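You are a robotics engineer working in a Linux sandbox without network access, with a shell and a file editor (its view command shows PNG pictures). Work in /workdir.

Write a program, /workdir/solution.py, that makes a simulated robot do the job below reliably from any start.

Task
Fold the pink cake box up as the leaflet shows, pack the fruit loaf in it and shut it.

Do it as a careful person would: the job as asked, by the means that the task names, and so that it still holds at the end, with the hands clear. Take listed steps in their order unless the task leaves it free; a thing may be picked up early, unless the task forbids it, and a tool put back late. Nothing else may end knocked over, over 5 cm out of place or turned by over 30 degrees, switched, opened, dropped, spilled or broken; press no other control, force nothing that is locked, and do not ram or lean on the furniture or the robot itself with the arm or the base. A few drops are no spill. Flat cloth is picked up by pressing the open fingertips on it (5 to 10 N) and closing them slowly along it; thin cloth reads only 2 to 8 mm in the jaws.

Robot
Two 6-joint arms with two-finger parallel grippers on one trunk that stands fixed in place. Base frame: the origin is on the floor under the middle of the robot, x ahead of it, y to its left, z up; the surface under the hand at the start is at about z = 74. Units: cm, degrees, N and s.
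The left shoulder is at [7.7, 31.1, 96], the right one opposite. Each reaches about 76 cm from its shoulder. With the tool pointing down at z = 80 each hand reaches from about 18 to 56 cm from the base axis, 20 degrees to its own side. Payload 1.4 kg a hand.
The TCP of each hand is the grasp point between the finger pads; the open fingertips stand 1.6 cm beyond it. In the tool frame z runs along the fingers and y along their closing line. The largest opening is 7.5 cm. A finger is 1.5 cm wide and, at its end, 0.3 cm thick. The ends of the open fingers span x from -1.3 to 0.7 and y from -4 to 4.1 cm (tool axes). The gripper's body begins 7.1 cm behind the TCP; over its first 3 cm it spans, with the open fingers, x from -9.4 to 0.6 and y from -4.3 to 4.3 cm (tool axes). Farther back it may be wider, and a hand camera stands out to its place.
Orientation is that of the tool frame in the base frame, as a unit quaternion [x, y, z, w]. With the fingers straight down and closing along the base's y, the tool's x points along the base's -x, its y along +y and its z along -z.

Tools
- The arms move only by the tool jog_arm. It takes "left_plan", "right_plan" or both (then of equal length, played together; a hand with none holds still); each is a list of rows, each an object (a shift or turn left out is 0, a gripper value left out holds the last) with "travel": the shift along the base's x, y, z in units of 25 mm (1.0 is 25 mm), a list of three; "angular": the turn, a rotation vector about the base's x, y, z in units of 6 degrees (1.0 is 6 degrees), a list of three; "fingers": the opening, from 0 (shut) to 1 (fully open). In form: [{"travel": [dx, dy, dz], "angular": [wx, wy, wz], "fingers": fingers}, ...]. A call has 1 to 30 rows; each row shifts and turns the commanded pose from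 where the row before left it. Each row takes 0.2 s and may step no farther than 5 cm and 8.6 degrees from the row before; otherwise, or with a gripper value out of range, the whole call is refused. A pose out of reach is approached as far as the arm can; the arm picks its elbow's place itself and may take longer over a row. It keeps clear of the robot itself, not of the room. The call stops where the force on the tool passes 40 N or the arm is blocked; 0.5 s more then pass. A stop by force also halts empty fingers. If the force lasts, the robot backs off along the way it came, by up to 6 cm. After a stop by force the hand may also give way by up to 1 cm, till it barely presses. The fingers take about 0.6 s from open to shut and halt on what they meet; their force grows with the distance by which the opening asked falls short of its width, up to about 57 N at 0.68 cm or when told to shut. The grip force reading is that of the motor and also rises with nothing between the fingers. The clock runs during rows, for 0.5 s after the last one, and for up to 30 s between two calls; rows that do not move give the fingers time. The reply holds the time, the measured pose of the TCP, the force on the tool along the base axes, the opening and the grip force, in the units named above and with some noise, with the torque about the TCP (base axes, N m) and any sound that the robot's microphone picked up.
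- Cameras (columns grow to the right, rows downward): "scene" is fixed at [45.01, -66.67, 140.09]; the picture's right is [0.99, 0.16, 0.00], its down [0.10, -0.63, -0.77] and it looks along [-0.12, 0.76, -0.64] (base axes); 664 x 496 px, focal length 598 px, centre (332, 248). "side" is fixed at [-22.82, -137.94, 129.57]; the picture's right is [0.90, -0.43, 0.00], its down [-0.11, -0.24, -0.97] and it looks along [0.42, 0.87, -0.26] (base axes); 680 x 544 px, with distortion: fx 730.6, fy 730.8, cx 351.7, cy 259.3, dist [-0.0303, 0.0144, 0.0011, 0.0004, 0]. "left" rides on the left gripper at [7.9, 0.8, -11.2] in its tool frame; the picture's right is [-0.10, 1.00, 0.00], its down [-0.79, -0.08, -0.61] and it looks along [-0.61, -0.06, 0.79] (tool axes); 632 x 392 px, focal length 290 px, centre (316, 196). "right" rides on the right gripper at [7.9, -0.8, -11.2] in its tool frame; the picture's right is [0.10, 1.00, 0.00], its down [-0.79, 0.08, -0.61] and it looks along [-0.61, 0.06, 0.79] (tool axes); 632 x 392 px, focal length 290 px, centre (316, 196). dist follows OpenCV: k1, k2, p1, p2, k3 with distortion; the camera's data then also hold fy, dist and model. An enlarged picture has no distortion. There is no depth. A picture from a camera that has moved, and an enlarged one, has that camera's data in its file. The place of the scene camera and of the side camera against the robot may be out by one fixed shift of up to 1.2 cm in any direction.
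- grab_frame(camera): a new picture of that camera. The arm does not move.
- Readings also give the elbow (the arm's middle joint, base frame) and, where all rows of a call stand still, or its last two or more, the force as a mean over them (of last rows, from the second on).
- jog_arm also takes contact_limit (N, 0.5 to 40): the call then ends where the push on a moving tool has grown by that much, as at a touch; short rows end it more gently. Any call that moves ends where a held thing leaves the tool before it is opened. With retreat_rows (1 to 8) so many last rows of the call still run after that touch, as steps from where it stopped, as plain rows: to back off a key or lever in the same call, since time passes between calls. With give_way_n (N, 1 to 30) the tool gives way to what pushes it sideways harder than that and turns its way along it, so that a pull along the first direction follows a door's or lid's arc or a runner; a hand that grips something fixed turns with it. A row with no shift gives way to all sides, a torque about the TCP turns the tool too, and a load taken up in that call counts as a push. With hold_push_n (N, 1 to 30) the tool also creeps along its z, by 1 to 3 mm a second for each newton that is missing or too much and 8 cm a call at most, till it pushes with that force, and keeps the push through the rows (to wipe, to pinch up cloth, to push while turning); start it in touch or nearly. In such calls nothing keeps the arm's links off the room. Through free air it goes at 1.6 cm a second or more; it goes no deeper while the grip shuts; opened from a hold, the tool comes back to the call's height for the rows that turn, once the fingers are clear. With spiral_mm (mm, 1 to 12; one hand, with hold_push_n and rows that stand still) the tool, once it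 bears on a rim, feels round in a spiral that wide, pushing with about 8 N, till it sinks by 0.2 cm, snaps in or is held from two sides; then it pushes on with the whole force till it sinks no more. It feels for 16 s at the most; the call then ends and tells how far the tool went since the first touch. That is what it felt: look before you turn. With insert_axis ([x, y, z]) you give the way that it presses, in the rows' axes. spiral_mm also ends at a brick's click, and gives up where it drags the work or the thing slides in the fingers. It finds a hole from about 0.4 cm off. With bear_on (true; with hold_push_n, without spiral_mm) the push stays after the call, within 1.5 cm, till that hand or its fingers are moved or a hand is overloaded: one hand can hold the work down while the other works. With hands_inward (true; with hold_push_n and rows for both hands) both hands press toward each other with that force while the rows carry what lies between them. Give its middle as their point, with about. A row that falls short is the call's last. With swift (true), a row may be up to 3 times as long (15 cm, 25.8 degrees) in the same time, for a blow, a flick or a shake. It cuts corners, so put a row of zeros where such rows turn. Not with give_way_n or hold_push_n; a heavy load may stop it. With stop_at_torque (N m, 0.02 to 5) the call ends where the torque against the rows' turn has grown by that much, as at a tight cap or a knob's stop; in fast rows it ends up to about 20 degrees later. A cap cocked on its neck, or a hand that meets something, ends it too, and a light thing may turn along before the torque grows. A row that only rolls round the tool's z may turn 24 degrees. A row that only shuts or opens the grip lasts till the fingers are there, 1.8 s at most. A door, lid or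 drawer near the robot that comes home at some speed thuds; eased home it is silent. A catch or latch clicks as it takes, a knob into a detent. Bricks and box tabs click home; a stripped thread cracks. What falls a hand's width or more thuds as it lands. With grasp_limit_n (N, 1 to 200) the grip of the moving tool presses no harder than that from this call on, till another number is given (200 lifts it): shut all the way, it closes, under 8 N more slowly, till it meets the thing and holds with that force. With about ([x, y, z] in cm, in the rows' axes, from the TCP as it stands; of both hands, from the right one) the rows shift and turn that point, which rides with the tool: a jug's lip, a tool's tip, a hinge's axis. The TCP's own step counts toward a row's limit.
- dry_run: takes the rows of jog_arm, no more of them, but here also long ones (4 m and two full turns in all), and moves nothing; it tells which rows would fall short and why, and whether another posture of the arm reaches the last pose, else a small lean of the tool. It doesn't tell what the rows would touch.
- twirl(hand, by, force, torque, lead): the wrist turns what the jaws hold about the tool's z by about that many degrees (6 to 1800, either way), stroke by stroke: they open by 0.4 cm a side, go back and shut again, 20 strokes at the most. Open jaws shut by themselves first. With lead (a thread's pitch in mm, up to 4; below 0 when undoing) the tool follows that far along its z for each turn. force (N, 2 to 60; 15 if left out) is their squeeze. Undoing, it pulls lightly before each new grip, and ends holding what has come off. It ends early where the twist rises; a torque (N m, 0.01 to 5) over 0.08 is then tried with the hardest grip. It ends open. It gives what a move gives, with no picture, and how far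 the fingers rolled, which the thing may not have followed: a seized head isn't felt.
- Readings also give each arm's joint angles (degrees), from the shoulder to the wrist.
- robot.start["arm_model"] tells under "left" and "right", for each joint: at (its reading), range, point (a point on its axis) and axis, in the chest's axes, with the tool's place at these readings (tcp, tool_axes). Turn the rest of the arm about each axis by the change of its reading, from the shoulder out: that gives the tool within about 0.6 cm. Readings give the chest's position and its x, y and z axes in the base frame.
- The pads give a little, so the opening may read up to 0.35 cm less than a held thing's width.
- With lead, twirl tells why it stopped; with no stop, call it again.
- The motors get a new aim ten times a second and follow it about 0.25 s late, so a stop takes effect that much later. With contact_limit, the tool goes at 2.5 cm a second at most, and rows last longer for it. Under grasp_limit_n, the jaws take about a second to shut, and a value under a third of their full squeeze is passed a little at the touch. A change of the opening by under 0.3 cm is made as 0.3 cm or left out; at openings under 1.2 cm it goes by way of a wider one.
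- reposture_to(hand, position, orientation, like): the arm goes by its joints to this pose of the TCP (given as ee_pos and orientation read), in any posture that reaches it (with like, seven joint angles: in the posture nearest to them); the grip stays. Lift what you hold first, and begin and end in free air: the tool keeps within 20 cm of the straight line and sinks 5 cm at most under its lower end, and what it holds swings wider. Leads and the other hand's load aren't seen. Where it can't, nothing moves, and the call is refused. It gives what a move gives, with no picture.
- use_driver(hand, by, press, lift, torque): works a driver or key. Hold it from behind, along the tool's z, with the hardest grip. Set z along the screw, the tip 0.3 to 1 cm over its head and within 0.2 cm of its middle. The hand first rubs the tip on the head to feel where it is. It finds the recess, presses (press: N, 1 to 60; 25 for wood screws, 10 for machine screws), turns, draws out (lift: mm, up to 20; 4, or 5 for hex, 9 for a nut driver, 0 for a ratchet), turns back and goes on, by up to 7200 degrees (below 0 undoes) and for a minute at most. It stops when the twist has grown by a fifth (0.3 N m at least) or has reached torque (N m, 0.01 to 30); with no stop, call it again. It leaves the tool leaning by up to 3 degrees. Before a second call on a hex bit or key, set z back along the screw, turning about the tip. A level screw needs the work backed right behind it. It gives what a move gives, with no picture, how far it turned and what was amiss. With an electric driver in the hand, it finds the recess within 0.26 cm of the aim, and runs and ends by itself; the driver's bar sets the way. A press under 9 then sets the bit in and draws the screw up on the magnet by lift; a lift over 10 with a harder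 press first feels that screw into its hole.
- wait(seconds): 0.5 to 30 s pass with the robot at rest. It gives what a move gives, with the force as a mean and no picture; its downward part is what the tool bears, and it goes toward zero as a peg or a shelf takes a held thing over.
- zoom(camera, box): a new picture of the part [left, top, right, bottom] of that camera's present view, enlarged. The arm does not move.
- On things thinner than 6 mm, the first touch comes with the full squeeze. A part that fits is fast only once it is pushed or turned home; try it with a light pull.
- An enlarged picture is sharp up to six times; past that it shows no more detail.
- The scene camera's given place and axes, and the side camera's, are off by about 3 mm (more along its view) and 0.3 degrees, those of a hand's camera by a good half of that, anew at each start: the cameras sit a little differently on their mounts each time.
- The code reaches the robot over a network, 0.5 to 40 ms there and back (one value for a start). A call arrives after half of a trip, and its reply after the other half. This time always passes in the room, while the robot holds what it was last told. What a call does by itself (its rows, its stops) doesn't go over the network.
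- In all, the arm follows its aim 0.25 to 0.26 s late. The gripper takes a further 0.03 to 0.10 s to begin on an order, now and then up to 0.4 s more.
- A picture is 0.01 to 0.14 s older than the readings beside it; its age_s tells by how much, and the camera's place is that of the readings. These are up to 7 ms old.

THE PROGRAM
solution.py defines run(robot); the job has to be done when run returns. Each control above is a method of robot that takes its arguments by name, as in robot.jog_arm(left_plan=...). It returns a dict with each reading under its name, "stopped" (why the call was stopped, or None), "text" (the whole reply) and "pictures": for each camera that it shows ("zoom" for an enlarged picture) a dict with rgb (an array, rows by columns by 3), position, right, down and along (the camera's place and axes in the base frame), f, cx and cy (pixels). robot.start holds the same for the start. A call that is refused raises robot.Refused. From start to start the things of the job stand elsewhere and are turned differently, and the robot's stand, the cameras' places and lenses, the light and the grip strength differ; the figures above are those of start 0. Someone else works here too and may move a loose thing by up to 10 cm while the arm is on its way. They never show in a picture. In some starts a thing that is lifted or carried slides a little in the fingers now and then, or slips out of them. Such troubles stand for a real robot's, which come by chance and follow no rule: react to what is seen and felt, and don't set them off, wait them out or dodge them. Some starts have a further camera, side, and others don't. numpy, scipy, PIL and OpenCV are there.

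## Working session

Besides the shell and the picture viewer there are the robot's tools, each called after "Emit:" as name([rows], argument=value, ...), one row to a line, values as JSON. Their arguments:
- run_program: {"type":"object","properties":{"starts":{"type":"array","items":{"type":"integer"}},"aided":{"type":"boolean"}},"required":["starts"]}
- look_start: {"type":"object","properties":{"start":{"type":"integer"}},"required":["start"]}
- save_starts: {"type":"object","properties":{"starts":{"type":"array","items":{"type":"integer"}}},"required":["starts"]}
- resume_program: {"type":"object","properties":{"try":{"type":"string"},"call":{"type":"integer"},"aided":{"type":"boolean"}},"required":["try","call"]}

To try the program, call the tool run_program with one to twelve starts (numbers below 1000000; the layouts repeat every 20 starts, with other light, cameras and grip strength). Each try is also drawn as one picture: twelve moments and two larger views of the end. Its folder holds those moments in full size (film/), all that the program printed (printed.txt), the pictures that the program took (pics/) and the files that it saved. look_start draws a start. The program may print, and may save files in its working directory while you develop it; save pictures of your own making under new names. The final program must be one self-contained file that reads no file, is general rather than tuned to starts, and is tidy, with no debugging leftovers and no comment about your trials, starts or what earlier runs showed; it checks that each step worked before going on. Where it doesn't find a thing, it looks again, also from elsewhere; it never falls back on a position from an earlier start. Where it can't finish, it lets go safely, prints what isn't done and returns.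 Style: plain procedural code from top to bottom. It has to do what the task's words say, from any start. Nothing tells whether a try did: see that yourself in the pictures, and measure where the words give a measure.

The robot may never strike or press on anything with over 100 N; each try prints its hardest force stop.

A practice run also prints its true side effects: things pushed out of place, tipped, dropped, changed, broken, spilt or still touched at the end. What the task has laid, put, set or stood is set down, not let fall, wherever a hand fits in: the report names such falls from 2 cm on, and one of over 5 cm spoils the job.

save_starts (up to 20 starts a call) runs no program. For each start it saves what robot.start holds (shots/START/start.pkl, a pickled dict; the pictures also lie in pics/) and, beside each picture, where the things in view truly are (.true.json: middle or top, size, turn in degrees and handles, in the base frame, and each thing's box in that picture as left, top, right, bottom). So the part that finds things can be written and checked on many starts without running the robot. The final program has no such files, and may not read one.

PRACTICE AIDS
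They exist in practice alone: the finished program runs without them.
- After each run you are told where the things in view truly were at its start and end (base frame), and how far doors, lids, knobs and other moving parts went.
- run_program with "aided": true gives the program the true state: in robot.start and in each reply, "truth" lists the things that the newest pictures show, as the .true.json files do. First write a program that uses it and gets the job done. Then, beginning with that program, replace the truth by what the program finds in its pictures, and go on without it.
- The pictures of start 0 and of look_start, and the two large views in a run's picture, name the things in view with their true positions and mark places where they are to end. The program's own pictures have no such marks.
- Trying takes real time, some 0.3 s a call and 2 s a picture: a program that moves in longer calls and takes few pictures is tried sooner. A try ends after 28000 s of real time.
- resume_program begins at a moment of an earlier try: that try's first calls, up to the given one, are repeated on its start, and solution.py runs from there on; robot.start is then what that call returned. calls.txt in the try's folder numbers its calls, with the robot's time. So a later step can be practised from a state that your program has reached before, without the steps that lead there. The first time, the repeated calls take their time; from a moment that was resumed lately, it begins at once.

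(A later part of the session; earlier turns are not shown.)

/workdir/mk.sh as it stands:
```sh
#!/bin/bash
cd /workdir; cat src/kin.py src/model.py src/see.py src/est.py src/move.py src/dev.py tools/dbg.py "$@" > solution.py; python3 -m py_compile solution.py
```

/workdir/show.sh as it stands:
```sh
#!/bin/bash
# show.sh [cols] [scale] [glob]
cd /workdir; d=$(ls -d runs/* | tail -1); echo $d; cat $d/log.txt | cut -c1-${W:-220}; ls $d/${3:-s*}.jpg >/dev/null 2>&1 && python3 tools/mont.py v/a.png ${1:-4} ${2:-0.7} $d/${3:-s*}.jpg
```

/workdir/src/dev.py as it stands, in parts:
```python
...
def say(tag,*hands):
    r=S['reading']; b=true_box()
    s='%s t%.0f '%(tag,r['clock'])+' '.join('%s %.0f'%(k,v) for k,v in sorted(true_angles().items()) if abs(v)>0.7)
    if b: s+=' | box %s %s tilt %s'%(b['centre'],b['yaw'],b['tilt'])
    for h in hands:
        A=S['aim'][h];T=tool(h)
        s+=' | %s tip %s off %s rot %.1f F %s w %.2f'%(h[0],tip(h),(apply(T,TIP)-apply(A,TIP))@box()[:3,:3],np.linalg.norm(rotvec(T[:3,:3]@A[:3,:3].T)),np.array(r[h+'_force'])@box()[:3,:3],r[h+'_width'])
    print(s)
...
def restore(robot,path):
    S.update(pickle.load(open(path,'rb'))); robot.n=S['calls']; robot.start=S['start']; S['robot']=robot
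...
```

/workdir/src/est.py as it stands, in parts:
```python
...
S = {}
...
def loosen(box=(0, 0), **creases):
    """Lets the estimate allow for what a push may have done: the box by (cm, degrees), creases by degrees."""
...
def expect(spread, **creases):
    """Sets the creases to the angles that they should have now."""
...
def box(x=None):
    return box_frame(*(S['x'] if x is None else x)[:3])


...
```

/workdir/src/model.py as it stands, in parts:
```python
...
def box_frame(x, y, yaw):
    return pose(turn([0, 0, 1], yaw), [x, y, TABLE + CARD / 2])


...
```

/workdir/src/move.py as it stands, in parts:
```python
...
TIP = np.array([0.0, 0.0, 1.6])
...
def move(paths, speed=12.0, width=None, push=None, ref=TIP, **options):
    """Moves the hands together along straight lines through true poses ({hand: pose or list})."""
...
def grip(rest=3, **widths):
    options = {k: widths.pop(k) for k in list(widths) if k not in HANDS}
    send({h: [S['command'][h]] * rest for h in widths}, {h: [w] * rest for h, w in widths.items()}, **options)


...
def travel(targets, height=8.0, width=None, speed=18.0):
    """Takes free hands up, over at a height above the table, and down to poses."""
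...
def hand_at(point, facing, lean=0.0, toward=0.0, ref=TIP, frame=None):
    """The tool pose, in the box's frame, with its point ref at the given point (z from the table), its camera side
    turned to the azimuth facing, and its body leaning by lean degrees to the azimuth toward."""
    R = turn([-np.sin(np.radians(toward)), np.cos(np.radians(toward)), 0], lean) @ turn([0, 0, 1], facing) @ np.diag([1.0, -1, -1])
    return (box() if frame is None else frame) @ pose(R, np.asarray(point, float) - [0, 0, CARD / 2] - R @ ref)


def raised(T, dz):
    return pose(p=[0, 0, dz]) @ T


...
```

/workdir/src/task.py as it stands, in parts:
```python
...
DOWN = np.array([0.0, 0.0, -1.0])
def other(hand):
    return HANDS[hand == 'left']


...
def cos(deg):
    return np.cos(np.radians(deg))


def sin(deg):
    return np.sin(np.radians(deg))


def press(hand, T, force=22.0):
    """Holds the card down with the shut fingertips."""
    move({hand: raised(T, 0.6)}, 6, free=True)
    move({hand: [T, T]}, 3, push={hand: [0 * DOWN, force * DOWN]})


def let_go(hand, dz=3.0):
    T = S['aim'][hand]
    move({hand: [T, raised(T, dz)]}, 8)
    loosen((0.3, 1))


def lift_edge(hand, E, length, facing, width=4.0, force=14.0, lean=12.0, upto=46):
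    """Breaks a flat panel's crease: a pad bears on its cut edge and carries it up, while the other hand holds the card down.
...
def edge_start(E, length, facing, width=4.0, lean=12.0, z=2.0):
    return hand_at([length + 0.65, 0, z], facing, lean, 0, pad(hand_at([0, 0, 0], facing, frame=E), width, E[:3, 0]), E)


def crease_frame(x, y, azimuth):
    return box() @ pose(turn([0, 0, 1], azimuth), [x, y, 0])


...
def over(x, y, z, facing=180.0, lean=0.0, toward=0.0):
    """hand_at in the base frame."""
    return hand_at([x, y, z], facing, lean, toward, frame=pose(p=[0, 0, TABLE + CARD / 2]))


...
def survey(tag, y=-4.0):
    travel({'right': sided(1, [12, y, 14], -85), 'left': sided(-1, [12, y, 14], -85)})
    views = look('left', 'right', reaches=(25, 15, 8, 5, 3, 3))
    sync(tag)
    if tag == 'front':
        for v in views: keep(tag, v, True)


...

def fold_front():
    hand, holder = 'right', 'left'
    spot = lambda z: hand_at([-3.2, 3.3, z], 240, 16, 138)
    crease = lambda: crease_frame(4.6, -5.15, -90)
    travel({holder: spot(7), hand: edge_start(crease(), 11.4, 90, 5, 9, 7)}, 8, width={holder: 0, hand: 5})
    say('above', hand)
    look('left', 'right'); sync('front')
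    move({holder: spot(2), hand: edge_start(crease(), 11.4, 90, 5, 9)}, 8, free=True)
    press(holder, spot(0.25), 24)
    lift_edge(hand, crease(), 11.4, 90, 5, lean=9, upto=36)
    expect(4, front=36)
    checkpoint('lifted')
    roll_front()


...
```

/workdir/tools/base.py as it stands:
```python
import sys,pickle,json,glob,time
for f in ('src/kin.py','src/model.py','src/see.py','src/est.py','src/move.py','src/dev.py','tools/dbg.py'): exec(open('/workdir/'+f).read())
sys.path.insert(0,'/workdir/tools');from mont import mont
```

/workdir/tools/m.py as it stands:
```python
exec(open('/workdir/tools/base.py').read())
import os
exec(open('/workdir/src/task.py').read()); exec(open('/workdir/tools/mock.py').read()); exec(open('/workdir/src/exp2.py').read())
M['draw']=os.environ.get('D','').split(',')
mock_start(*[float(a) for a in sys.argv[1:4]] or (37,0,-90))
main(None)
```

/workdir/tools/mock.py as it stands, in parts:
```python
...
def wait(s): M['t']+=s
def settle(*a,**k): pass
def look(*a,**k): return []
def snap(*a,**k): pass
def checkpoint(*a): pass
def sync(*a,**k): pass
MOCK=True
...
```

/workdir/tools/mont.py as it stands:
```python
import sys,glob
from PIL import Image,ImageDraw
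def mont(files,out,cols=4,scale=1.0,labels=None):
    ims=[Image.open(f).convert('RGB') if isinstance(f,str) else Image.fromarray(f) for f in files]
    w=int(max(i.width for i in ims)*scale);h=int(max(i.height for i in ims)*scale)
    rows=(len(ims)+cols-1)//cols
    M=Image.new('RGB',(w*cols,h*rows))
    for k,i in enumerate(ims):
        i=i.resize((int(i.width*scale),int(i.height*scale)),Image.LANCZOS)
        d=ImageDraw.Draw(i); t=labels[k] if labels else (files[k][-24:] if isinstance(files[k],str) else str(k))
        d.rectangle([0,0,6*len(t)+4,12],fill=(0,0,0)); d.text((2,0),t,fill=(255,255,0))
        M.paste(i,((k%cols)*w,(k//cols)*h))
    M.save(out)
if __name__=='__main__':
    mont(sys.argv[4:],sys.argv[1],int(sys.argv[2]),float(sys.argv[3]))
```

View /workdir/v/a.png

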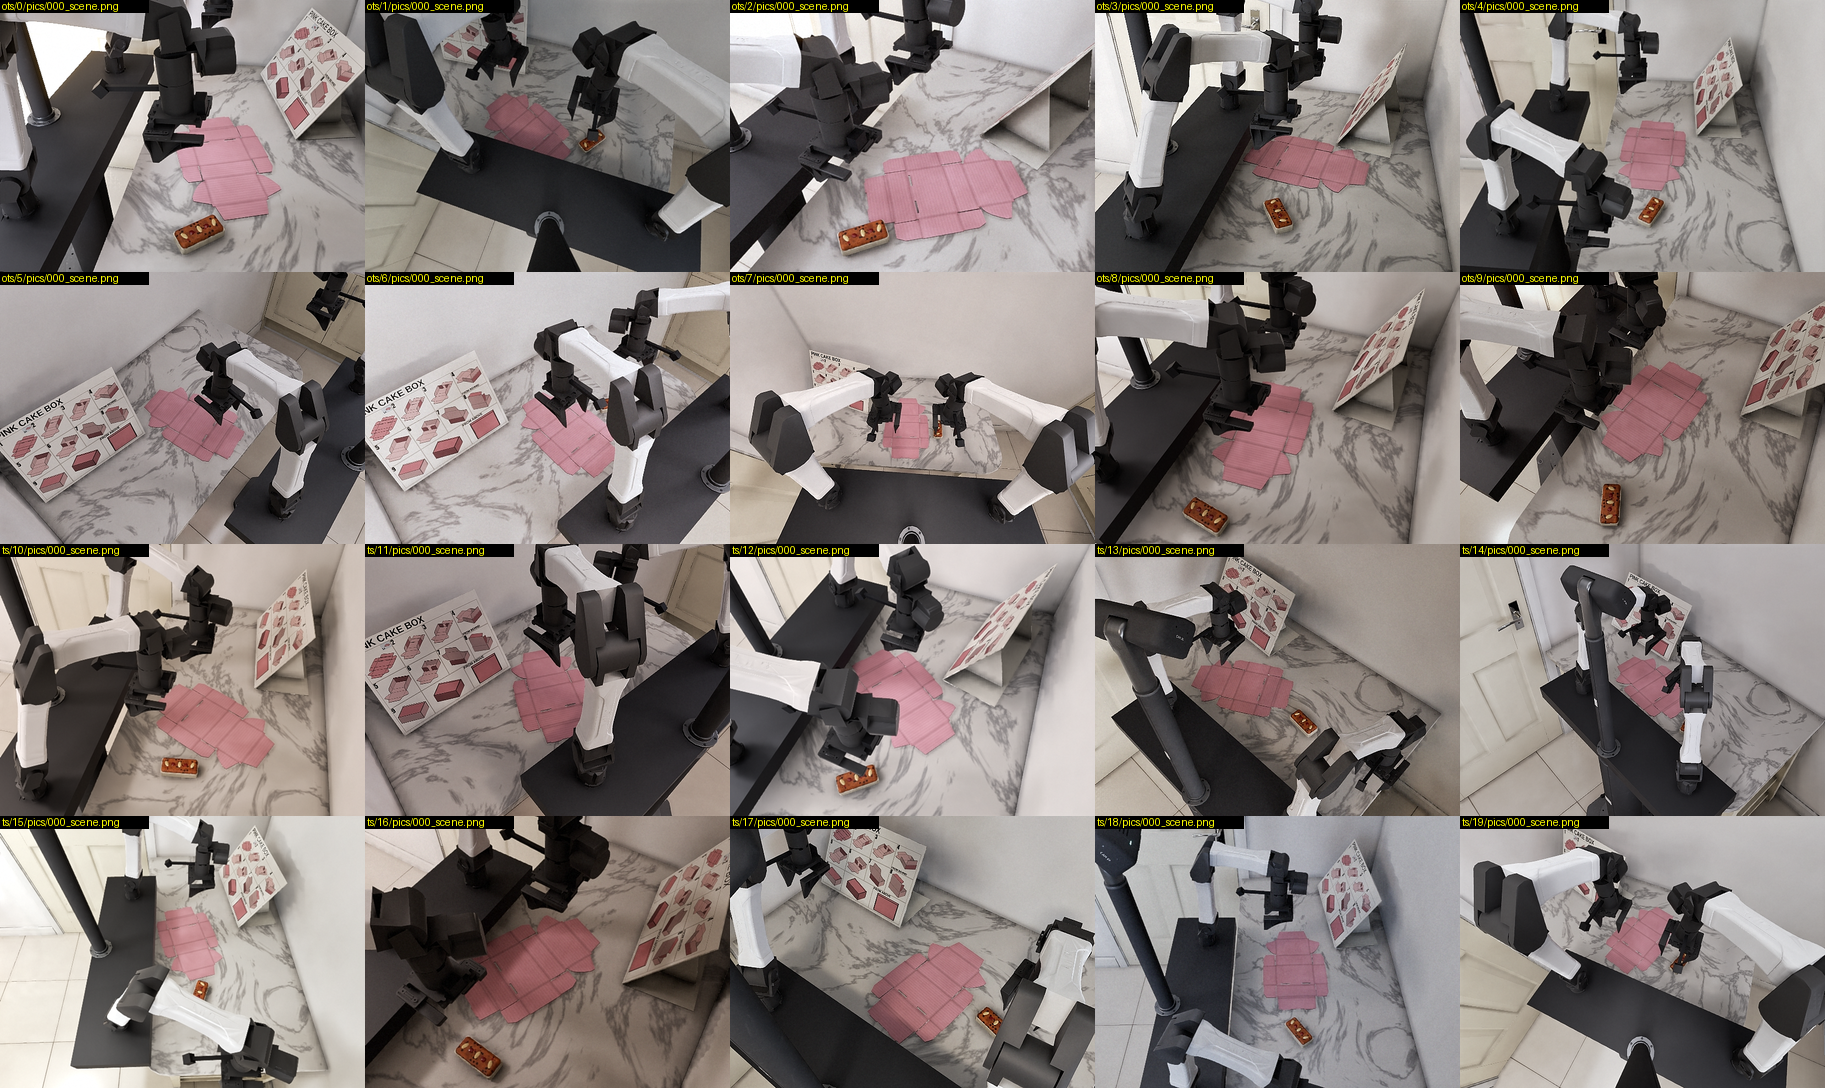

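```bash
cd /workdir; python3 - <<'E'
import re
s=open('src/task.py').read()
i=s.index('def fold_front():')
s=s[:i]+'''def carry_box(hand, point, facing, stops):
    """Takes the box by the top of a wall and slides it through poses (x, y, yaw) on the table."""
    at = lambda z: hand_at([*point, z], facing)
    travel({hand: at(8), other(hand): over(30, 22 if hand == 'right' else -22, 14)}, 9, width={hand: 3})
    look(hand); sync('carry')
    move({hand: [at(7.5), at(3.8)]}, 6, free=True)
    grip(4, **{hand: 0})
    say('held', hand)
    hold = np.linalg.inv(box()) @ S['aim'][hand]
    stops = np.vstack([S['x'][:3], stops])
    move({hand: [box_frame(*p) @ hold for a, b in zip(stops, stops[1:]) for p in np.linspace(a, b, 5)[1:]]}, 8, free=True)
    settle(hand)
    S['x'][:3] = stops[-1]
    loosen((0.6, 3))
    grip(**{hand: 3})
    move({hand: at(9)}, 8, free=True)
    say('carried', hand)


def fold_front():
    hand, holder, X = 'right', 'left', -2.6
    spot = lambda z: hand_at([X - 0.6, 2.2, z], 180, 22, 100)
    crease = lambda: crease_frame(X, -5.15, -90)
    travel({holder: spot(7), hand: edge_start(crease(), 11.4, -90, z=7)}, 8, width={holder: 0, hand: 4})
    say('above', hand)
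    look('left', 'right'); sync('front')
    move({holder: spot(2), hand: edge_start(crease(), 11.4, -90)}, 8, free=True)
    press(holder, spot(0.25), 24)
    lift_edge(hand, crease(), 11.4, -90, upto=40)
    expect(4, front=25)
    move({hand: [edge_start(crease(), 13, -90, z=7), pusher(-19.5, 5), pusher(-19, 1.5)]}, width={hand: [4, 0, 0]}, free=True)
    say('released', hand)
    checkpoint('lifted')
    roll_front()


def pusher(y, z, width=0.0, lean=40.0):
    """The pose in which the inner fingertip is at this place before the front wall, the hand leaning outward."""
    return hand_at([-2.6, y, z], 180, lean, -90, TIP + [0, width / 2, 0])


def roll_front():
    hand, holder = 'right', 'left'
    move({hand: pusher(-15.3, 1.5)}, 5)
    move({hand: [pusher(-5.15 - 10 * cos(a) - 0.4 * sin(a), 0.14 + 10 * sin(a)) for a in np.linspace(12, 90, 9)]}, 8)
    expect(4, front=90); say('upright', hand); snap('upright', 'side', 'right')
    for a, f, w, lean in ((10, 6, 5, 40), (25, 6, 6, 40), (45, 3, 6, 40), (65, 2, 5.8, 35), (90, 2, 5.2, 22)):
        move({hand: pusher(-5.15 + 4.6 * sin(a) - 0.3 * cos(a), 5.44 + 4.6 * cos(a) + 0.14 * sin(a), w, lean)}, 4, width={hand: w},
             push={hand: f * box()[:3, :3] @ [0, cos(a + 15), -sin(a + 15)]})
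        expect(4, top=a); say('top%d' % a, hand)
    snap('level', 'side', 'right')
    checkpoint('level')
    let_go(holder, 1)
    move({holder: [hand_at([-3.7, 5, 7], 180, 22, 100), hand_at([-4, 16, 10], 180)]}, free=True)
    for a, f, lean in ((5, 6, 18), (20, 8, 12), (40, 3, 6), (60, 1, 3), (75, 1, 0), (90, 0, 0)):
        y = -4.47 + 3.9 * cos(a) + 0.14 * sin(a)
        w = (y + 5.3) / cos(lean)
        move({hand: pusher(y, 5.44 - 3.9 * sin(a) + 0.14 * cos(a), w, lean)}, 3, width={hand: w}, push={hand: f * DOWN})
        expect(4, inner=a); say('inner%d' % a, hand)
        if a in (40, 75): snap('inner', 'side', 'right')
    grip(6, **{hand: 0})
    say('squeezed', hand)
    grip(4, **{hand: 3})
    move({hand: raised(S['aim'][hand], 7)}, 6)
    loosen((0.5, 3))
    say('front')
    snap('end', 'side', 'right')
'''
open('src/task.py','w').write(s)
E
cat > src/exp2.py <<'E'
def main(robot):
    if MOCK: expect(1,sideR=85,sideL=85,fearR=88,fearL=88); survey('x')
    else: restore(robot,'/workdir/runs/029_start17/cp_ears.pkl')
    carry_box('right',(7.9,-2),-90,[(35,-5,-80),(33,-5,-30),(35,0,0)])
    checkpoint('turned')
    fold_front()
E
D=top10,top65,top90,inner20,inner60 python3 tools/m.py 39.5 0 -90 | cut -c1-220
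```

```text
held         t10  | rf-1/sideR -0.4
carried      t16  | 
above        t21  | 
down         t27 Cped 1.6 l; | lf+1/base -0.1
in           t29 Cped 1.5 l; | lf+1/base -0.1, rf-1/inner -0.0
up           t36 Cped 2.0 l; | lf+1/base -0.1
off          t37 Cped 1.3 l; | lf+1/base -0.1
released     t40 Cped 1.3 l; | lf+1/base -0.1
upright      t45 Cped 1.3 l; | lf+1/base -0.1, rf+1/inner 0.0
top10        t47 Cped 1.3 l; | lf+1/base -0.1, rf+1/inner -0.0
top25        t48 Cped 1.3 l; | lf+1/base -0.1, rf+1/inner 0.0
top45        t49 hands 2.6 rail/f+1; Cped 1.3 l; | lf+1/base -0.1, rf+1/inner 0.1
top65        t50 hands 1.6 rail/f+1; Cped 1.3 l; | lf+1/base -0.1, rf+1/inner 0.0
top90        t52 hands 1.4 rail/f+1; Cped 1.3 l; | lf+1/base -0.1, rf-1/front -0.0, rf+1/inner -0.0, rf-1/fearL 0.1
inner5       t57 hands 1.4 rail/f+1; Chands 1.8 rail/u+1; Cped 2.2 l; | rf-1/front 0.0, rf+1/inner 0.0, rf-1/fearL 0.2
inner20      t58  | rf-1/front -0.1, rf+1/inner -0.0, rf-1/fearL 0.1
inner40      t59  | rf-1/front 0.0, rf+1/inner 0.0, rf-1/fearL 0.2
inner60      t60  | rf-1/front 0.1, rf+1/inner 0.0, rf-1/fearL 0.2
inner75      t61  | rf-1/front 0.0, rf-1/top 0.2, rf+1/inner 0.0, rf-1/fearR 0.1, rf-1/fearL 0.1
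inner90      t62  | rf-1/front 0.0, ru+1/top 0.2, rf+1/inner 0.0, rf-1/fearR 0.1, rf-1/fearL 0.1
squeezed     t62  | rf-1/front -0.4, rf+1/top -0.2, rf+1/inner -0.1, rf-1/fearR -0.1, rf-1/fearL -0.4
front        t64  | 
```

```bash
cd /workdir; python3 - <<'E'
s=open('src/task.py').read()
s=s.replace("spot = lambda z: hand_at([X - 0.6, 2.2, z], 180, 22, 100)","spot = lambda z: hand_at([X, -0.5, z], 180, 8, 110)")
s=s.replace("""    move({hand: pusher(-15.3, 1.5)}, 5)
""","""    let_go(holder, 1.5)
    spot = lambda z: hand_at([-3, 2.6, z], 180, 33, 95)
    move({holder: spot(1.5)}, 6, free=True)
    press(holder, spot(0.25), 18)
    move({hand: pusher(-15.3, 1.5)}, 5)
""")
s=s.replace("move({holder: [hand_at([-3.7, 5, 7], 180, 22, 100), hand_at([-4, 16, 10], 180)]}, free=True)","move({holder: [hand_at([-3, 7, 7], 180, 33, 95), hand_at([-3, 16, 10], 180)]}, free=True)")
open('src/task.py','w').write(s)
E
sed -i 's/(35,0,0)/(38,-3,0)/' src/exp2.py; D=top10,top65,top90,inner20,inner60 python3 tools/m.py 39.5 0 -90 | cut -c1-220
```

```text
held         t10  | rf-1/sideR -0.4
carried      t16  | 
above        t21  | 
down         t27  | lf+1/base -0.1
in           t29 Carms 3.7 lwrist/hand; | lf+1/base -0.1, rf-1/inner -0.0
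up           t36 Chands 3.5 rail/f+1; Carms 1.4 lwrist/hand; | lf+1/base -0.1
off          t37 Carms 3.2 lwrist/hand; | lf+1/base -0.1
released     t40  | lf+1/base -0.1
upright      t52  | lf+1/base -0.1, rf+1/inner 0.0
top10        t53  | lf+1/base -0.1, rf+1/inner -0.0
top25        t54  | lf+1/base -0.1, rf+1/inner 0.0
top45        t56  | lf+1/base -0.1, rf+1/inner 0.1
top65        t57  | lf+1/base -0.1, rf+1/inner 0.0
top90        t58 hands 2.8 rail/f+1; | lf+1/base -0.1, rf-1/front -0.0, rf+1/inner -0.0, rf-1/fearL 0.1
inner5       t63 hands 2.8 rail/f+1; Chands 3.5 f-1/f+1; | rf-1/front 0.0, rf+1/inner 0.0, rf-1/fearL 0.2
inner20      t65  | rf-1/front -0.1, rf+1/inner -0.0, rf-1/fearL 0.1
inner40      t66  | rf-1/front 0.0, rf+1/inner 0.0, rf-1/fearL 0.2
inner60      t67  | rf-1/front 0.1, rf+1/inner 0.0, rf-1/fearL 0.2
inner75      t68  | rf-1/front 0.0, rf-1/top 0.2, rf+1/inner 0.0, rf-1/fearR 0.1, rf-1/fearL 0.1
inner90      t69  | rf-1/front 0.0, ru+1/top 0.2, rf+1/inner 0.0, rf-1/fearR 0.1, rf-1/fearL 0.1
squeezed     t69  | rf-1/front -0.4, rf+1/top -0.2, rf+1/inner -0.1, rf-1/fearR -0.1, rf-1/fearL -0.4
front        t70  | 
```

```bash
cd /workdir; sed -i 's/hand_at(\[X, -0.5, z\], 180, 8, 110)/hand_at([X, 0, z], 180, 20, 100)/; s/hand_at(\[-3, 2.6, z\], 180, 33, 95)/hand_at([-3, 2.9, z], 180, 35, 95)/' src/task.py;  D=up,top65,top90,inner20,inner60 python3 tools/m.py 39.5 0 -90 | cut -c1-220 | head -14; ./mk.sh src/task.py src/exp2.py
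```

```text
held         t10  | rf-1/sideR -0.4
carried      t16  | 
above        t21  | 
down         t27  | lf+1/base -0.1
in           t29  | lf+1/base -0.1, rf-1/inner -0.0
up           t36  | lf+1/base -0.1
off          t37  | lf+1/base -0.1
released     t40  | lf+1/base -0.1
upright      t52  | lf+1/base -0.1, rf+1/inner 0.0
top10        t53  | lf+1/base -0.1, rf+1/inner -0.0
top25        t54  | lf+1/base -0.1, rf+1/inner 0.0
top45        t55  | lf+1/base -0.1, rf+1/inner 0.1
top65        t56  | lf+1/base -0.1, rf+1/inner 0.0
top90        t58  | lf+1/base -0.1, rf-1/front -0.0, rf+1/inner -0.0, rf-1/fearL 0.1
```

Emit:
resume_program(try="029_start17", call=100, aided=true)

```text
start 17: the program ran to its end; ended at 285 s after 58 calls; force stops 0; side effects: none; picture: runs/033_start17/film.png
truly, at the start (base frame, cm): pink cake box middle [37.4, 1.9, 74.1], turned -100.0 degrees; fruit loaf middle [40.1, -21.6, 75.5], turned -105.0 degrees; pink cake box inside top [37.5, 1.9, 74.3], turned -100.0 degrees; pink cake box right side middle [35.6, -8.2, 74.1], turned to -0.0 degrees (shut 90.0, open 0.0); pink cake box right back ear middle [43.2, -9.6, 74.1], turned to 0.0 degrees (shut 90.0, open 0.0); pink cake box right front ear middle [27.9, -6.8, 74.1], turned to -0.0 degrees (shut 90.0, open 0.0); pink cake box right lid wing middle [50.9, -9.6, 74.1], turned to 0.0 degrees (shut 90.0, open 0.0); cake box leaflet middle [65.9, 44.6, 87.3], turned -92.0 degrees; pink cake box back wall middle [45.1, 0.5, 74.1], turned to -0.0 degrees (shut 90.0, open 0.0); pink cake box front wall middle [29.7, 3.3, 74.1], turned to -0.0 degrees (shut 90.0, open 0.0); pink cake box lid middle [52.3, -0.7, 74.1], turned to -0.0 degrees (shut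 90.0, open 0.0); pink cake box wall top middle [26.7, 3.8, 74.1], turned to -0.0 degrees (shut 90.0, open 0.0); pink cake box inner wall middle [23.8, 4.4, 74.1], turned to -0.0 degrees (shut 90.0, open 0.0); pink cake box lid flap middle [59.0, -1.9, 74.1], turned to -0.0 degrees (shut 90.0, open 0.0); pink cake box left front ear middle [31.6, 13.4, 74.1], turned to -0.0 degrees (shut 90.0, open 0.0); pink cake box left side middle [39.2, 12.1, 74.1], turned to -0.0 degrees (shut 90.0, open 0.0)
truly, at the end (base frame, cm): pink cake box middle [38.3, -3.5, 74.2], turned 0.0 degrees; fruit loaf middle [40.2, -24.8, 75.5], turned -150.0 degrees; pink cake box inside top [38.3, -3.4, 74.3], turned 0.0 degrees; pink cake box left front ear middle [33.3, -8.4, 77.1], turned to 88.9 degrees (shut 90.0, open 0.0); pink cake box left side middle [30.4, -3.5, 76.8], turned to 84.7 degrees (shut 90.0, open 0.0); pink cake box right front ear middle [43.2, -8.5, 77.0], turned to 88.5 degrees (shut 90.0, open 0.0); pink cake box front wall middle [38.2, -11.4, 74.2], turned to 0.0 degrees (shut 90.0, open 0.0); pink cake box lid middle [38.4, 11.6, 74.2], turned to 0.0 degrees (shut 90.0, open 0.0); pink cake box wall top middle [38.2, -14.3, 74.2], turned to 2.8 degrees (shut 90.0, open 0.0); pink cake box inner wall middle [38.2, -16.7, 75.9], turned to 37.3 degrees (shut 90.0, open 0.0); pink cake box left lid wing middle [29.4, 11.9, 74.2], turned to 0.2 degrees (shut 90.0, open 0.0); pink cake box left back ear middle [30.4, 4.3, 76.8], turned to -1.7 degrees (shut 90.0, open 0.0); pink cake box lid flap middle [38.5, 18.4, 74.2], turned to -0.0 degrees (shut 90.0, open 0.0); pink cake box right side middle [46.2, -3.6, 76.8], turned to 85.1 degrees (shut 90.0, open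 0.0); pink cake box back wall middle [38.3, 4.3, 74.2], turned to -0.0 degrees (shut 90.0, open 0.0); pink cake box right back ear middle [46.5, 4.1, 76.8], turned to -5.1 degrees (shut 90.0, open 0.0)
truly, parts that move: pink cake box right side turns from 90 (shut) to 0 (open) degrees: -0 at the start, -0 to 142.3 on the way, 85.1 at the end; pink cake box right back ear turns from 90 (shut) to 0 (open) degrees: 0 at the start, -17 to 0 on the way, -5.1 at the end; pink cake box right front ear turns from 90 (shut) to 0 (open) degrees: -0 at the start, -17 to 149.4 on the way, 88.5 at the end; pink cake box right lid wing turns from 90 (shut) to 0 (open) degrees: 0 at the start, 0 to 0 on the way, 0 at the end; pink cake box back wall turns from 90 (shut) to 0 (open) degrees: -0 at the start, -0.1 to 1 on the way, -0 at the end; pink cake box front wall turns from 90 (shut) to 0 (open) degrees: -0 at the start, -0 to 0.8 on the way, 0 at the end; pink cake box lid turns from 90 (shut) to 0 (open) degrees: -0 at the start, -0 to -0 on the way, 0 at the end; pink cake box wall top turns from 90 (shut) to 0 (open) degrees: -0 at the start, -0 to 2.8 on the way, 2.8 at the end
```

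```bash
cd /workdir; W=250 ./show.sh 4 0.7
```

```text
runs/033_start17
  est carry: box [ 0.03  0.32 -0.06] 
held t213 bearL -2 bearR -5 fearL 89 fearR 88 sideL 85 sideR 89 | box [39.8, 0.4, 74.2] -91.0 tilt 0 | r tip [ 7.75 -1.45  3.92] off [-0.15  0.55  0.12] rot 1.0 F [-0.9 -0.3  4.8] w 0.19
carried t224 bearL -2 bearR -5 fearL 89 fearR 88 sideL 85 sideR 85 | box [38.2, -3.6, 74.2] 0.0 tilt 0 | r tip [ 7.94 -1.74  8.05] off [ 0.04  0.26 -0.95] rot 0.5 F [4.3 3.1 0.7] w 3.01
CHECKPOINT turned call 112
above t230 bearL -2 bearR -5 fearL 89 fearR 88 sideL 85 sideR 85 | box [38.2, -3.6, 74.2] 0.0 tilt 0 | r tip [ -1.92 -15.14   7.41] off [ 0.68  0.11 -0.01] rot 0.4 F [-0.2 -0.5  1.8] w 3.90
  est front: box [ 0.02 -0.1  -0.57] 
down t237 bearL -2 bearR -5 fearL 89 fearR 88 sideL 85 sideR 85 | box [38.2, -3.6, 74.1] 0.0 tilt 0 | r tip [ -2.11 -15.17   0.39] off [ 0.49  0.08 -0.02] rot 0.5 F [-0.51  0.6   9.1 ] w 3.87
in t238 bearL -2 bearR -5 fearL 89 fearR 88 sideL 85 sideR 85 | box [38.2, -3.6, 74.1] 0.0 tilt 0 | r tip [ -2.03 -13.97   0.54] off [0.57 0.63 0.13] rot 2.1 F [ -0.93 -16.81   7.6 ] w 4.02
up t246 bearL -2 bearR -5 fearL 89 fearR 88 front 1 inner 37 sideL 85 sideR 85 top 1 | box [38.2, -3.6, 74.1] 0.0 tilt 0 | r tip [-2.31 -7.26  8.44] off [0.29 4.73 0.64] rot 10.5 F [-0.09 -1.4  -3.  ] w 3.90
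off t247 bearL -2 bearR -5 fearL 89 fearR 88 front 1 inner 37 sideL 85 sideR 85 top 1 | box [38.2, -3.6, 74.1] 0.0 tilt 0 | r tip [ -2.83 -12.15   7.74] off [-0.23 -0.16 -0.07] rot 0.7 F [-0.31  0.9  -2.6 ] w 3.90
released t250 bearL -2 bearR -5 fearL 89 fearR 88 front 1 inner 37 sideL 85 sideR 85 top 1 | box [38.2, -3.6, 74.1] 0.0 tilt 0 | r tip [ -3.16 -18.59   2.  ] off [-0.56  0.41  0.5 ] rot 3.0 F [-0.39 -1.    3.1 ] w 0.00
CHECKPOINT lifted call 126
upright t262 bearL -2 bearR -5 fearL 89 fearR 88 inner 37 sideL 85 sideR 85 top 3 | box [38.2, -3.6, 74.1] 0.0 tilt 0 | r tip [-2.79 -5.57  9.78] off [-0.19 -0.02 -0.36] rot 0.3 F [-4.79 -1.35  1.2 ] w 0.00
top10 t263 bearL -2 bearR -5 fearL 89 fearR 88 inner 37 sideL 85 sideR 85 top 3 | box [38.2, -3.6, 74.1] 0.0 tilt 0 | r tip [-2.59 -5.22  8.4 ] off [0.01 1.35 0.02] rot 3.0 F [0.09 1.3  2.3 ] w 5.02
top25 t264 bearL -2 bearR -5 fearL 89 fearR 88 inner 37 sideL 85 sideR 85 top 3 | box [38.2, -3.6, 74.1] 0.0 tilt 0 | r tip [-2.57 -4.93  7.29] off [ 0.03  0.84 -0.45] rot 1.5 F [ 0.41 -1.5   3.  ] w 5.98
top45 t266 bearL -2 bearR -5 fearL 89 fearR 88 inner 37 sideL 85 sideR 85 top 3 | box [38.2, -3.6, 74.1] 0.0 tilt 0 | r tip [-2.64 -4.35  6.1 ] off [-0.04  0.06 -0.77] rot 0.7 F [-2.58 -1.73  2.1 ] w 5.98
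top65 t267 bearL -2 bearR -5 fearL 89 fearR 88 inner 37 sideL 85 sideR 85 top 3 | box [38.2, -3.6, 74.1] 0.0 tilt 0 | r tip [-3.35 -3.84  4.92] off [-0.75 -0.36 -0.92] rot 1.8 F [-3.89 -1.44  1.1 ] w 5.70
top90 t269 bearL -2 bearR -5 fearL 89 fearR 88 inner 37 sideL 85 sideR 85 top 3 | box [38.2, -3.6, 74.1] 0.0 tilt 0 | r tip [-3.32 -3.75  3.62] off [-0.72 -0.79 -0.98] rot 2.7 F [-3.28 -2.23  0.4 ] w 5.09
CHECKPOINT level call 141
inner5 t275 bearL -2 bearR -5 fearL 89 fearR 88 inner 37 sideL 85 sideR 85 top 3 | box [38.2, -3.6, 74.2] 0.0 tilt 0 | r tip [-3.48 -4.11  2.67] off [-0.88 -1.17 -1.8 ] rot 3.5 F [-4.68 -2.25  0.4 ] w 5.09
inner20 t276 bearL -2 bearR -5 fearL 89 fearR 88 inner 37 sideL 85 sideR 85 top 3 | box [38.2, -3.6, 74.2] 0.0 tilt 0 | r tip [-3.43 -4.35  1.59] off [-0.83 -1.33 -2.17] rot 3.5 F [-3.96 -4.04  1.1 ] w 4.78
inner40 t277 bearL -2 bearR -5 fearL 89 fearR 88 inner 37 sideL 85 sideR 85 top 3 | box [38.2, -3.6, 74.2] 0.0 tilt 0 | r tip [-3.09 -3.84  1.9 ] off [-0.49 -0.5  -0.93] rot 1.5 F [-4.56 -3.85  1.2 ] w 3.90
inner60 t278 bearL -2 bearR -5 fearL 89 fearR 88 inner 37 sideL 85 sideR 85 top 3 | box [38.2, -3.6, 74.2] 0.0 tilt 0 | r tip [-3.11 -4.22  1.62] off [-0.51 -0.37 -0.44] rot 1.1 F [-4.36 -4.34  0.8 ] w 2.90
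inner75 t279 bearL -2 bearR -5 fearL 89 fearR 88 inner 37 sideL 85 sideR 85 top 3 | box [38.2, -3.6, 74.2] 0.0 tilt 0 | r tip [-3.06 -4.73  1.29] off [-0.46 -0.42 -0.42] rot 1.0 F [-4.36 -3.84  0.8 ] w 2.00
inner90 t280 bearL -2 bearR -5 fearL 89 fearR 88 inner 37 sideL 85 sideR 85 top 3 | box [38.2, -3.6, 74.2] 0.0 tilt 0 | r tip [-2.43 -4.58  1.44] off [ 0.17  0.24 -0.1 ] rot 0.4 F [ 3.66  4.14 -1.3 ] w 0.99
squeezed t282 bearL -2 bearR -5 fearL 90 fearR 88 inner 37 sideL 85 sideR 85 top 3 | box [38.3, -3.5, 74.2] 0.0 tilt 0 | r tip [-2.38 -4.67  1.44] off [ 0.22  0.15 -0.1 ] rot 0.5 F [ 3.58  2.44 -0.6 ] w 0.19
front t285 bearL -2 bearR -5 fearL 89 fearR 88 inner 37 sideL 85 sideR 85 top 3 | box [38.3, -3.5, 74.2] 0.0 tilt 0
```

```bash
cd /workdir
python3 - <<'E'
s=open('src/task.py').read()
a=s.index('def fold_front():'); b=s.index('def pusher(')
s=s[:a]+'''def fold_front():
    hand, holder, X = 'right', 'left', -2.6
    spot = lambda z: hand_at([X, 0, z], 180, 20, 100)
    crease = lambda: crease_frame(X, -11.13, -90)
    travel({holder: spot(7), hand: edge_start(crease(), 5.42, -90, z=7)}, 8, width={holder: 0, hand: 4})
    say('above', hand)
    look('left', 'right'); sync('front')
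    move({holder: spot(2), hand: edge_start(crease(), 5.42, -90)}, 8, free=True)
    press(holder, spot(0.25), 22)
    lift_edge(hand, crease(), 5.42, -90)

    def at(f, a, r, width=0.0):
        return hand_at([X, -5.15 - 5.98 * cos(f) - r * cos(a), 0.14 + 5.98 * sin(f) + r * sin(a)], 180, 90 - max(a, 75), -90, TIP - [0, width / 2, 0])
    move({hand: [at(0, 55, 3.6, 4), at(0, 70, 3, 2.5), at(0, 80, 2.7, 0.6)]}, 4, width={hand: [4, 2.5, 0.6]})
    grip(4, **{hand: 0})
    expect(4, inner=80); say('gripped', hand)
    move({hand: [at(f, 80 + f / 6, 2.7) for f in np.linspace(0, 95, 8)[1:]]}, 5)
    expect(4, front=90, inner=0); say('raised', hand); snap('raised', 'side', 'right')
    wait(8)
    move({hand: at(60, 80, 2.7)}, 5)
    grip(**{hand: 4})
    move({hand: [at(60, 80, 7.5), pusher(-15, 12.5), pusher(-14, 8)]}, width={hand: [4, 0, 0]}, free=True)
    expect(4, front=50, inner=25); say('released', hand); snap('released', 'side', 'right')
    checkpoint('lifted')
    roll_front()


'''+s[b:]
s=s.replace("""    move({hand: pusher(-15.3, 1.5)}, 5)
    move({hand: [pusher(-5.15 - 10 * cos(a) - 0.4 * sin(a), 0.14 + 10 * sin(a)) for a in np.linspace(12, 90, 9)]}, 8)
    expect(4, front=90);""","""    move({hand: [pusher(-9, 8.5), pusher(-5, 9.3)]}, 6)
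    expect(4, front=90, inner=0);""")
open('src/task.py','w').write(s)
E
cat > src/exp2.py <<'E'
def main(robot):
    if MOCK: expect(1,sideR=85,sideL=85,fearR=88,fearL=88); survey('x')
    else: restore(robot,'/workdir/runs/033_start17/cp_turned.pkl')
    fold_front()
E
python3 tools/m.py 38 -3 0 | cut -c1-220 | head -14; ./mk.sh src/task.py src/exp2.py
```

```text
Traceback (most recent call last):
  File "/workdir/tools/m.py", line 6, in <module>
    main(None)
    ~~~~^^^^^^
  File "<string>", line 2, in main
  File "<string>", line 129, in survey
  File "<string>", line 177, in travel
Failed: the right hand does not reach [50.  -7.  89.6]
```

Emit:
resume_program(try="033_start17", call=112, aided=true)

```text
start 17: the program ran to its end; ended at 297 s after 54 calls; force stops 0; side effects: none; picture: runs/034_start17/film.png
truly, at the start (base frame, cm): pink cake box middle [37.4, 1.9, 74.1], turned -100.0 degrees; fruit loaf middle [40.1, -21.6, 75.5], turned -105.0 degrees; pink cake box inside top [37.5, 1.9, 74.3], turned -100.0 degrees; pink cake box right side middle [35.6, -8.2, 74.1], turned to -0.0 degrees (shut 90.0, open 0.0); pink cake box right back ear middle [43.2, -9.6, 74.1], turned to 0.0 degrees (shut 90.0, open 0.0); pink cake box right front ear middle [27.9, -6.8, 74.1], turned to -0.0 degrees (shut 90.0, open 0.0); pink cake box right lid wing middle [50.9, -9.6, 74.1], turned to 0.0 degrees (shut 90.0, open 0.0); cake box leaflet middle [65.9, 44.6, 87.3], turned -92.0 degrees; pink cake box back wall middle [45.1, 0.5, 74.1], turned to -0.0 degrees (shut 90.0, open 0.0); pink cake box front wall middle [29.7, 3.3, 74.1], turned to -0.0 degrees (shut 90.0, open 0.0); pink cake box lid middle [52.3, -0.7, 74.1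], turned to -0.0 degrees (shut 90.0, open 0.0); pink cake box wall top middle [26.7, 3.8, 74.1], turned to -0.0 degrees (shut 90.0, open 0.0); pink cake box inner wall middle [23.8, 4.4, 74.1], turned to -0.0 degrees (shut 90.0, open 0.0); pink cake box lid flap middle [59.0, -1.9, 74.1], turned to -0.0 degrees (shut 90.0, open 0.0); pink cake box left front ear middle [31.6, 13.4, 74.1], turned to -0.0 degrees (shut 90.0, open 0.0); pink cake box left side middle [39.2, 12.1, 74.1], turned to -0.0 degrees (shut 90.0, open 0.0)
truly, at the end (base frame, cm): pink cake box middle [38.2, -3.5, 74.2], turned 0.0 degrees; fruit loaf middle [39.5, -25.3, 75.5], turned -151.0 degrees; pink cake box inside top [38.2, -3.4, 74.3], turned 0.0 degrees; pink cake box left front ear middle [33.2, -8.4, 77.1], turned to 88.9 degrees (shut 90.0, open 0.0); pink cake box left side middle [30.3, -3.5, 76.8], turned to 84.6 degrees (shut 90.0, open 0.0); pink cake box right front ear middle [43.2, -8.5, 77.0], turned to 88.5 degrees (shut 90.0, open 0.0); pink cake box front wall middle [38.2, -11.4, 74.1], turned to 0.0 degrees (shut 90.0, open 0.0); pink cake box wall top middle [38.2, -14.3, 74.2], turned to 6.3 degrees (shut 90.0, open 0.0); pink cake box lid middle [38.3, 11.6, 74.2], turned to -0.0 degrees (shut 90.0, open 0.0); pink cake box left lid wing middle [29.3, 11.9, 74.2], turned to 0.2 degrees (shut 90.0, open 0.0); pink cake box left back ear middle [30.3, 4.3, 76.8], turned to -1.7 degrees (shut 90.0, open 0.0); pink cake box inner wall middle [38.2, -17.3, 74.5], turned to -0.3 degrees (shut 90.0, open 0.0); pink cake box lid flap middle [38.4, 18.4, 74.1], turned to 0.0 degrees (shut 90.0, open 0.0); pink cake box right side middle [46.1, -3.6, 76.8], turned to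 85.1 degrees (shut 90.0, open 0.0); pink cake box back wall middle [38.3, 4.3, 74.2], turned to 0.0 degrees (shut 90.0, open 0.0); pink cake box right back ear middle [46.4, 4.2, 76.8], turned to -5.1 degrees (shut 90.0, open 0.0)
truly, parts that move: pink cake box right side turns from 90 (shut) to 0 (open) degrees: -0 at the start, -0 to 90.5 on the way, 85.1 at the end; pink cake box right back ear turns from 90 (shut) to 0 (open) degrees: 0 at the start, -5.2 to 0 on the way, -5.1 at the end; pink cake box right front ear turns from 90 (shut) to 0 (open) degrees: -0 at the start, -0 to 88.6 on the way, 88.5 at the end; pink cake box right lid wing turns from 90 (shut) to 0 (open) degrees: 0 at the start, 0 to 0 on the way, 0 at the end; pink cake box back wall turns from 90 (shut) to 0 (open) degrees: -0 at the start, -0.1 to 0.1 on the way, 0 at the end; pink cake box front wall turns from 90 (shut) to 0 (open) degrees: -0 at the start, -0 to 0.4 on the way, 0 at the end; pink cake box lid turns from 90 (shut) to 0 (open) degrees: -0 at the start, -0 to -0 on the way, -0 at the end; pink cake box wall top turns from 90 (shut) to 0 (open) degrees: -0 at the start, -0 to 23.5 on the way, 6.3 at the end
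```

```bash
cd /workdir; W=250 ./show.sh 4 0.7 | sed 's/bearL -*[0-9]* //; s/bearR -*[0-9]* //'
```

```text
runs/034_start17
above t230 fearL 89 fearR 88 sideL 85 sideR 85 | box [38.2, -3.6, 74.2] 0.0 tilt 0 | r tip [ -1.94 -15.16   7.53] off [0.66 0.08 0.11] rot 0.7 F [0.2 1.2 2.6] w 3.90
  est front: box [ 0.02 -0.11 -0.56] 
down t237 fearL 89 fearR 88 sideL 85 sideR 85 | box [38.2, -3.6, 74.1] 0.0 tilt 0 | r tip [ -2.16 -15.21   0.4 ] off [ 0.44  0.03 -0.02] rot 0.6 F [0.28 1.6  8.5 ] w 3.87
in t238 fearL 89 fearR 88 sideL 85 sideR 85 | box [38.2, -3.6, 74.1] 0.0 tilt 0 | r tip [ -2.07 -13.95   0.49] off [0.53 0.64 0.08] rot 2.1 F [  0.37 -17.2    8.9 ] w 4.02
up t242 fearL 89 fearR 88 inner 15 sideL 85 sideR 85 top 24 | box [38.2, -3.6, 74.1] 0.0 tilt 0 | r tip [ -2.07 -12.93   4.09] off [ 0.53  0.08 -0.29] rot 1.5 F [ 1.   -9.89 -0.3 ] w 3.97
off t243 fearL 89 fearR 88 sideL 85 sideR 85 top 6 | box [38.2, -3.6, 74.1] 0.0 tilt 0 | r tip [ -2.74 -13.69   4.24] off [-0.14 -0.68 -0.14] rot 1.5 F [-0.5  0.4 -2.5] w 3.90
gripped t247 fearL 89 fearR 88 sideL 85 sideR 85 top 6 | box [38.2, -3.6, 74.1] 0.0 tilt 0 | r tip [ -2.99 -11.42   2.6 ] off [-0.39 -0.12 -0.25] rot 1.0 F [-3.17 -3.43  0.9 ] w 0.00
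raised t250 fearL 89 fearR 88 sideL 85 sideR 85 top 6 | box [38.2, -3.6, 74.1] 0.0 tilt 0 | r tip [-3.23 -5.72  8.92] off [-0.63 -1.37  0.13] rot 2.4 F [-6.44 -5.96 -1.5 ] w 0.00
released t265 fearL 89 fearR 88 sideL 85 sideR 85 top 6 | box [38.2, -3.5, 74.1] 0.0 tilt 0 | r tip [ -2.83 -14.49   7.29] off [-0.23 -0.49 -0.71] rot 2.2 F [ 0.71 -0.69  1.9 ] w 0.00
CHECKPOINT lifted call 135
upright t274 fearL 89 fearR 88 sideL 85 sideR 85 top 6 | box [38.2, -3.5, 74.1] 0.0 tilt 0 | r tip [-2.88 -5.07  9.08] off [-0.28 -0.07 -0.22] rot 0.4 F [-3.38 -1.63  0.7 ] w 0.00
top10 t275 fearL 89 fearR 88 sideL 85 sideR 85 top 6 | box [38.2, -3.5, 74.1] 0.0 tilt 0 | r tip [-2.54 -5.1   8.84] off [0.06 1.46 0.45] rot 3.0 F [0.4 0.4 2.2] w 4.98
top25 t276 fearL 89 fearR 88 sideL 85 sideR 85 top 6 | box [38.2, -3.5, 74.1] 0.0 tilt 0 | r tip [-2.57 -4.97  7.53] off [ 0.03  0.8  -0.21] rot 1.4 F [ 0.62 -1.59  1.6 ] w 6.05
top45 t278 fearL 89 fearR 88 sideL 85 sideR 85 top 6 | box [38.2, -3.5, 74.1] 0.0 tilt 0 | r tip [-2.25 -4.35  6.52] off [ 0.35  0.06 -0.35] rot 0.9 F [-1.68 -1.62  2.6 ] w 6.05
top65 t279 fearL 89 fearR 88 sideL 85 sideR 85 top 6 | box [38.2, -3.5, 74.1] 0.0 tilt 0 | r tip [-3.19 -3.94  5.17] off [-0.59 -0.45 -0.67] rot 1.6 F [-4.88 -1.85  0.9 ] w 5.74
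top90 t281 fearL 89 fearR 88 sideL 85 sideR 85 top 6 | box [38.2, -3.5, 74.1] 0.0 tilt 0 | r tip [-3.35 -3.79  3.81] off [-0.75 -0.83 -0.79] rot 2.1 F [-4.58 -2.25  0.9 ] w 5.15
CHECKPOINT level call 149
inner5 t287 fearL 89 fearR 88 sideL 85 sideR 85 top 6 | box [38.2, -3.5, 74.2] 0.0 tilt 0 | r tip [-3.34 -4.18  2.86] off [-0.74 -1.24 -1.61] rot 3.3 F [-4.38 -2.14  0.3 ] w 5.15
inner20 t288 fearL 89 fearR 88 sideL 85 sideR 85 top 6 | box [38.2, -3.5, 74.2] 0.0 tilt 0 | r tip [-3.45 -4.23  1.8 ] off [-0.85 -1.2  -1.95] rot 3.3 F [-4.07 -3.14  0.  ] w 4.61
inner40 t289 fearL 89 fearR 88 sideL 85 sideR 85 top 6 | box [38.2, -3.5, 74.2] 0.0 tilt 0 | r tip [-3.12 -3.66  2.11] off [-0.52 -0.32 -0.72] rot 1.2 F [-4.57 -3.35  0.6 ] w 3.90
inner60 t290 fearL 89 fearR 88 sideL 85 sideR 85 top 6 | box [38.2, -3.5, 74.2] 0.0 tilt 0 | r tip [-3.03 -4.08  1.78] off [-0.43 -0.24 -0.28] rot 0.8 F [-4.06 -4.14  0.5 ] w 2.90
inner75 t291 fearL 89 fearR 88 sideL 85 sideR 85 top 6 | box [38.2, -3.5, 74.2] 0.0 tilt 0 | r tip [-3.04 -4.52  1.47] off [-0.44 -0.2  -0.24] rot 0.7 F [-5.26 -3.95  1.3 ] w 2.00
inner90 t292 fearL 89 fearR 88 sideL 85 sideR 85 top 6 | box [38.2, -3.5, 74.2] 0.0 tilt 0 | r tip [-2.64 -4.63  1.51] off [-0.04  0.18 -0.03] rot 0.3 F [ 3.58  2.44 -2.3 ] w 0.99
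squeezed t294 fearL 90 fearR 88 sideL 85 sideR 85 top 6 | box [38.2, -3.5, 74.2] 0.0 tilt 0 | r tip [-2.61 -4.66  1.52] off [-0.01  0.16 -0.02] rot 0.4 F [ 2.97  2.83 -1.  ] w 0.19
front t297 fearL 89 fearR 88 sideL 85 sideR 85 top 6 | box [38.2, -3.5, 74.2] 0.0 tilt 0
```

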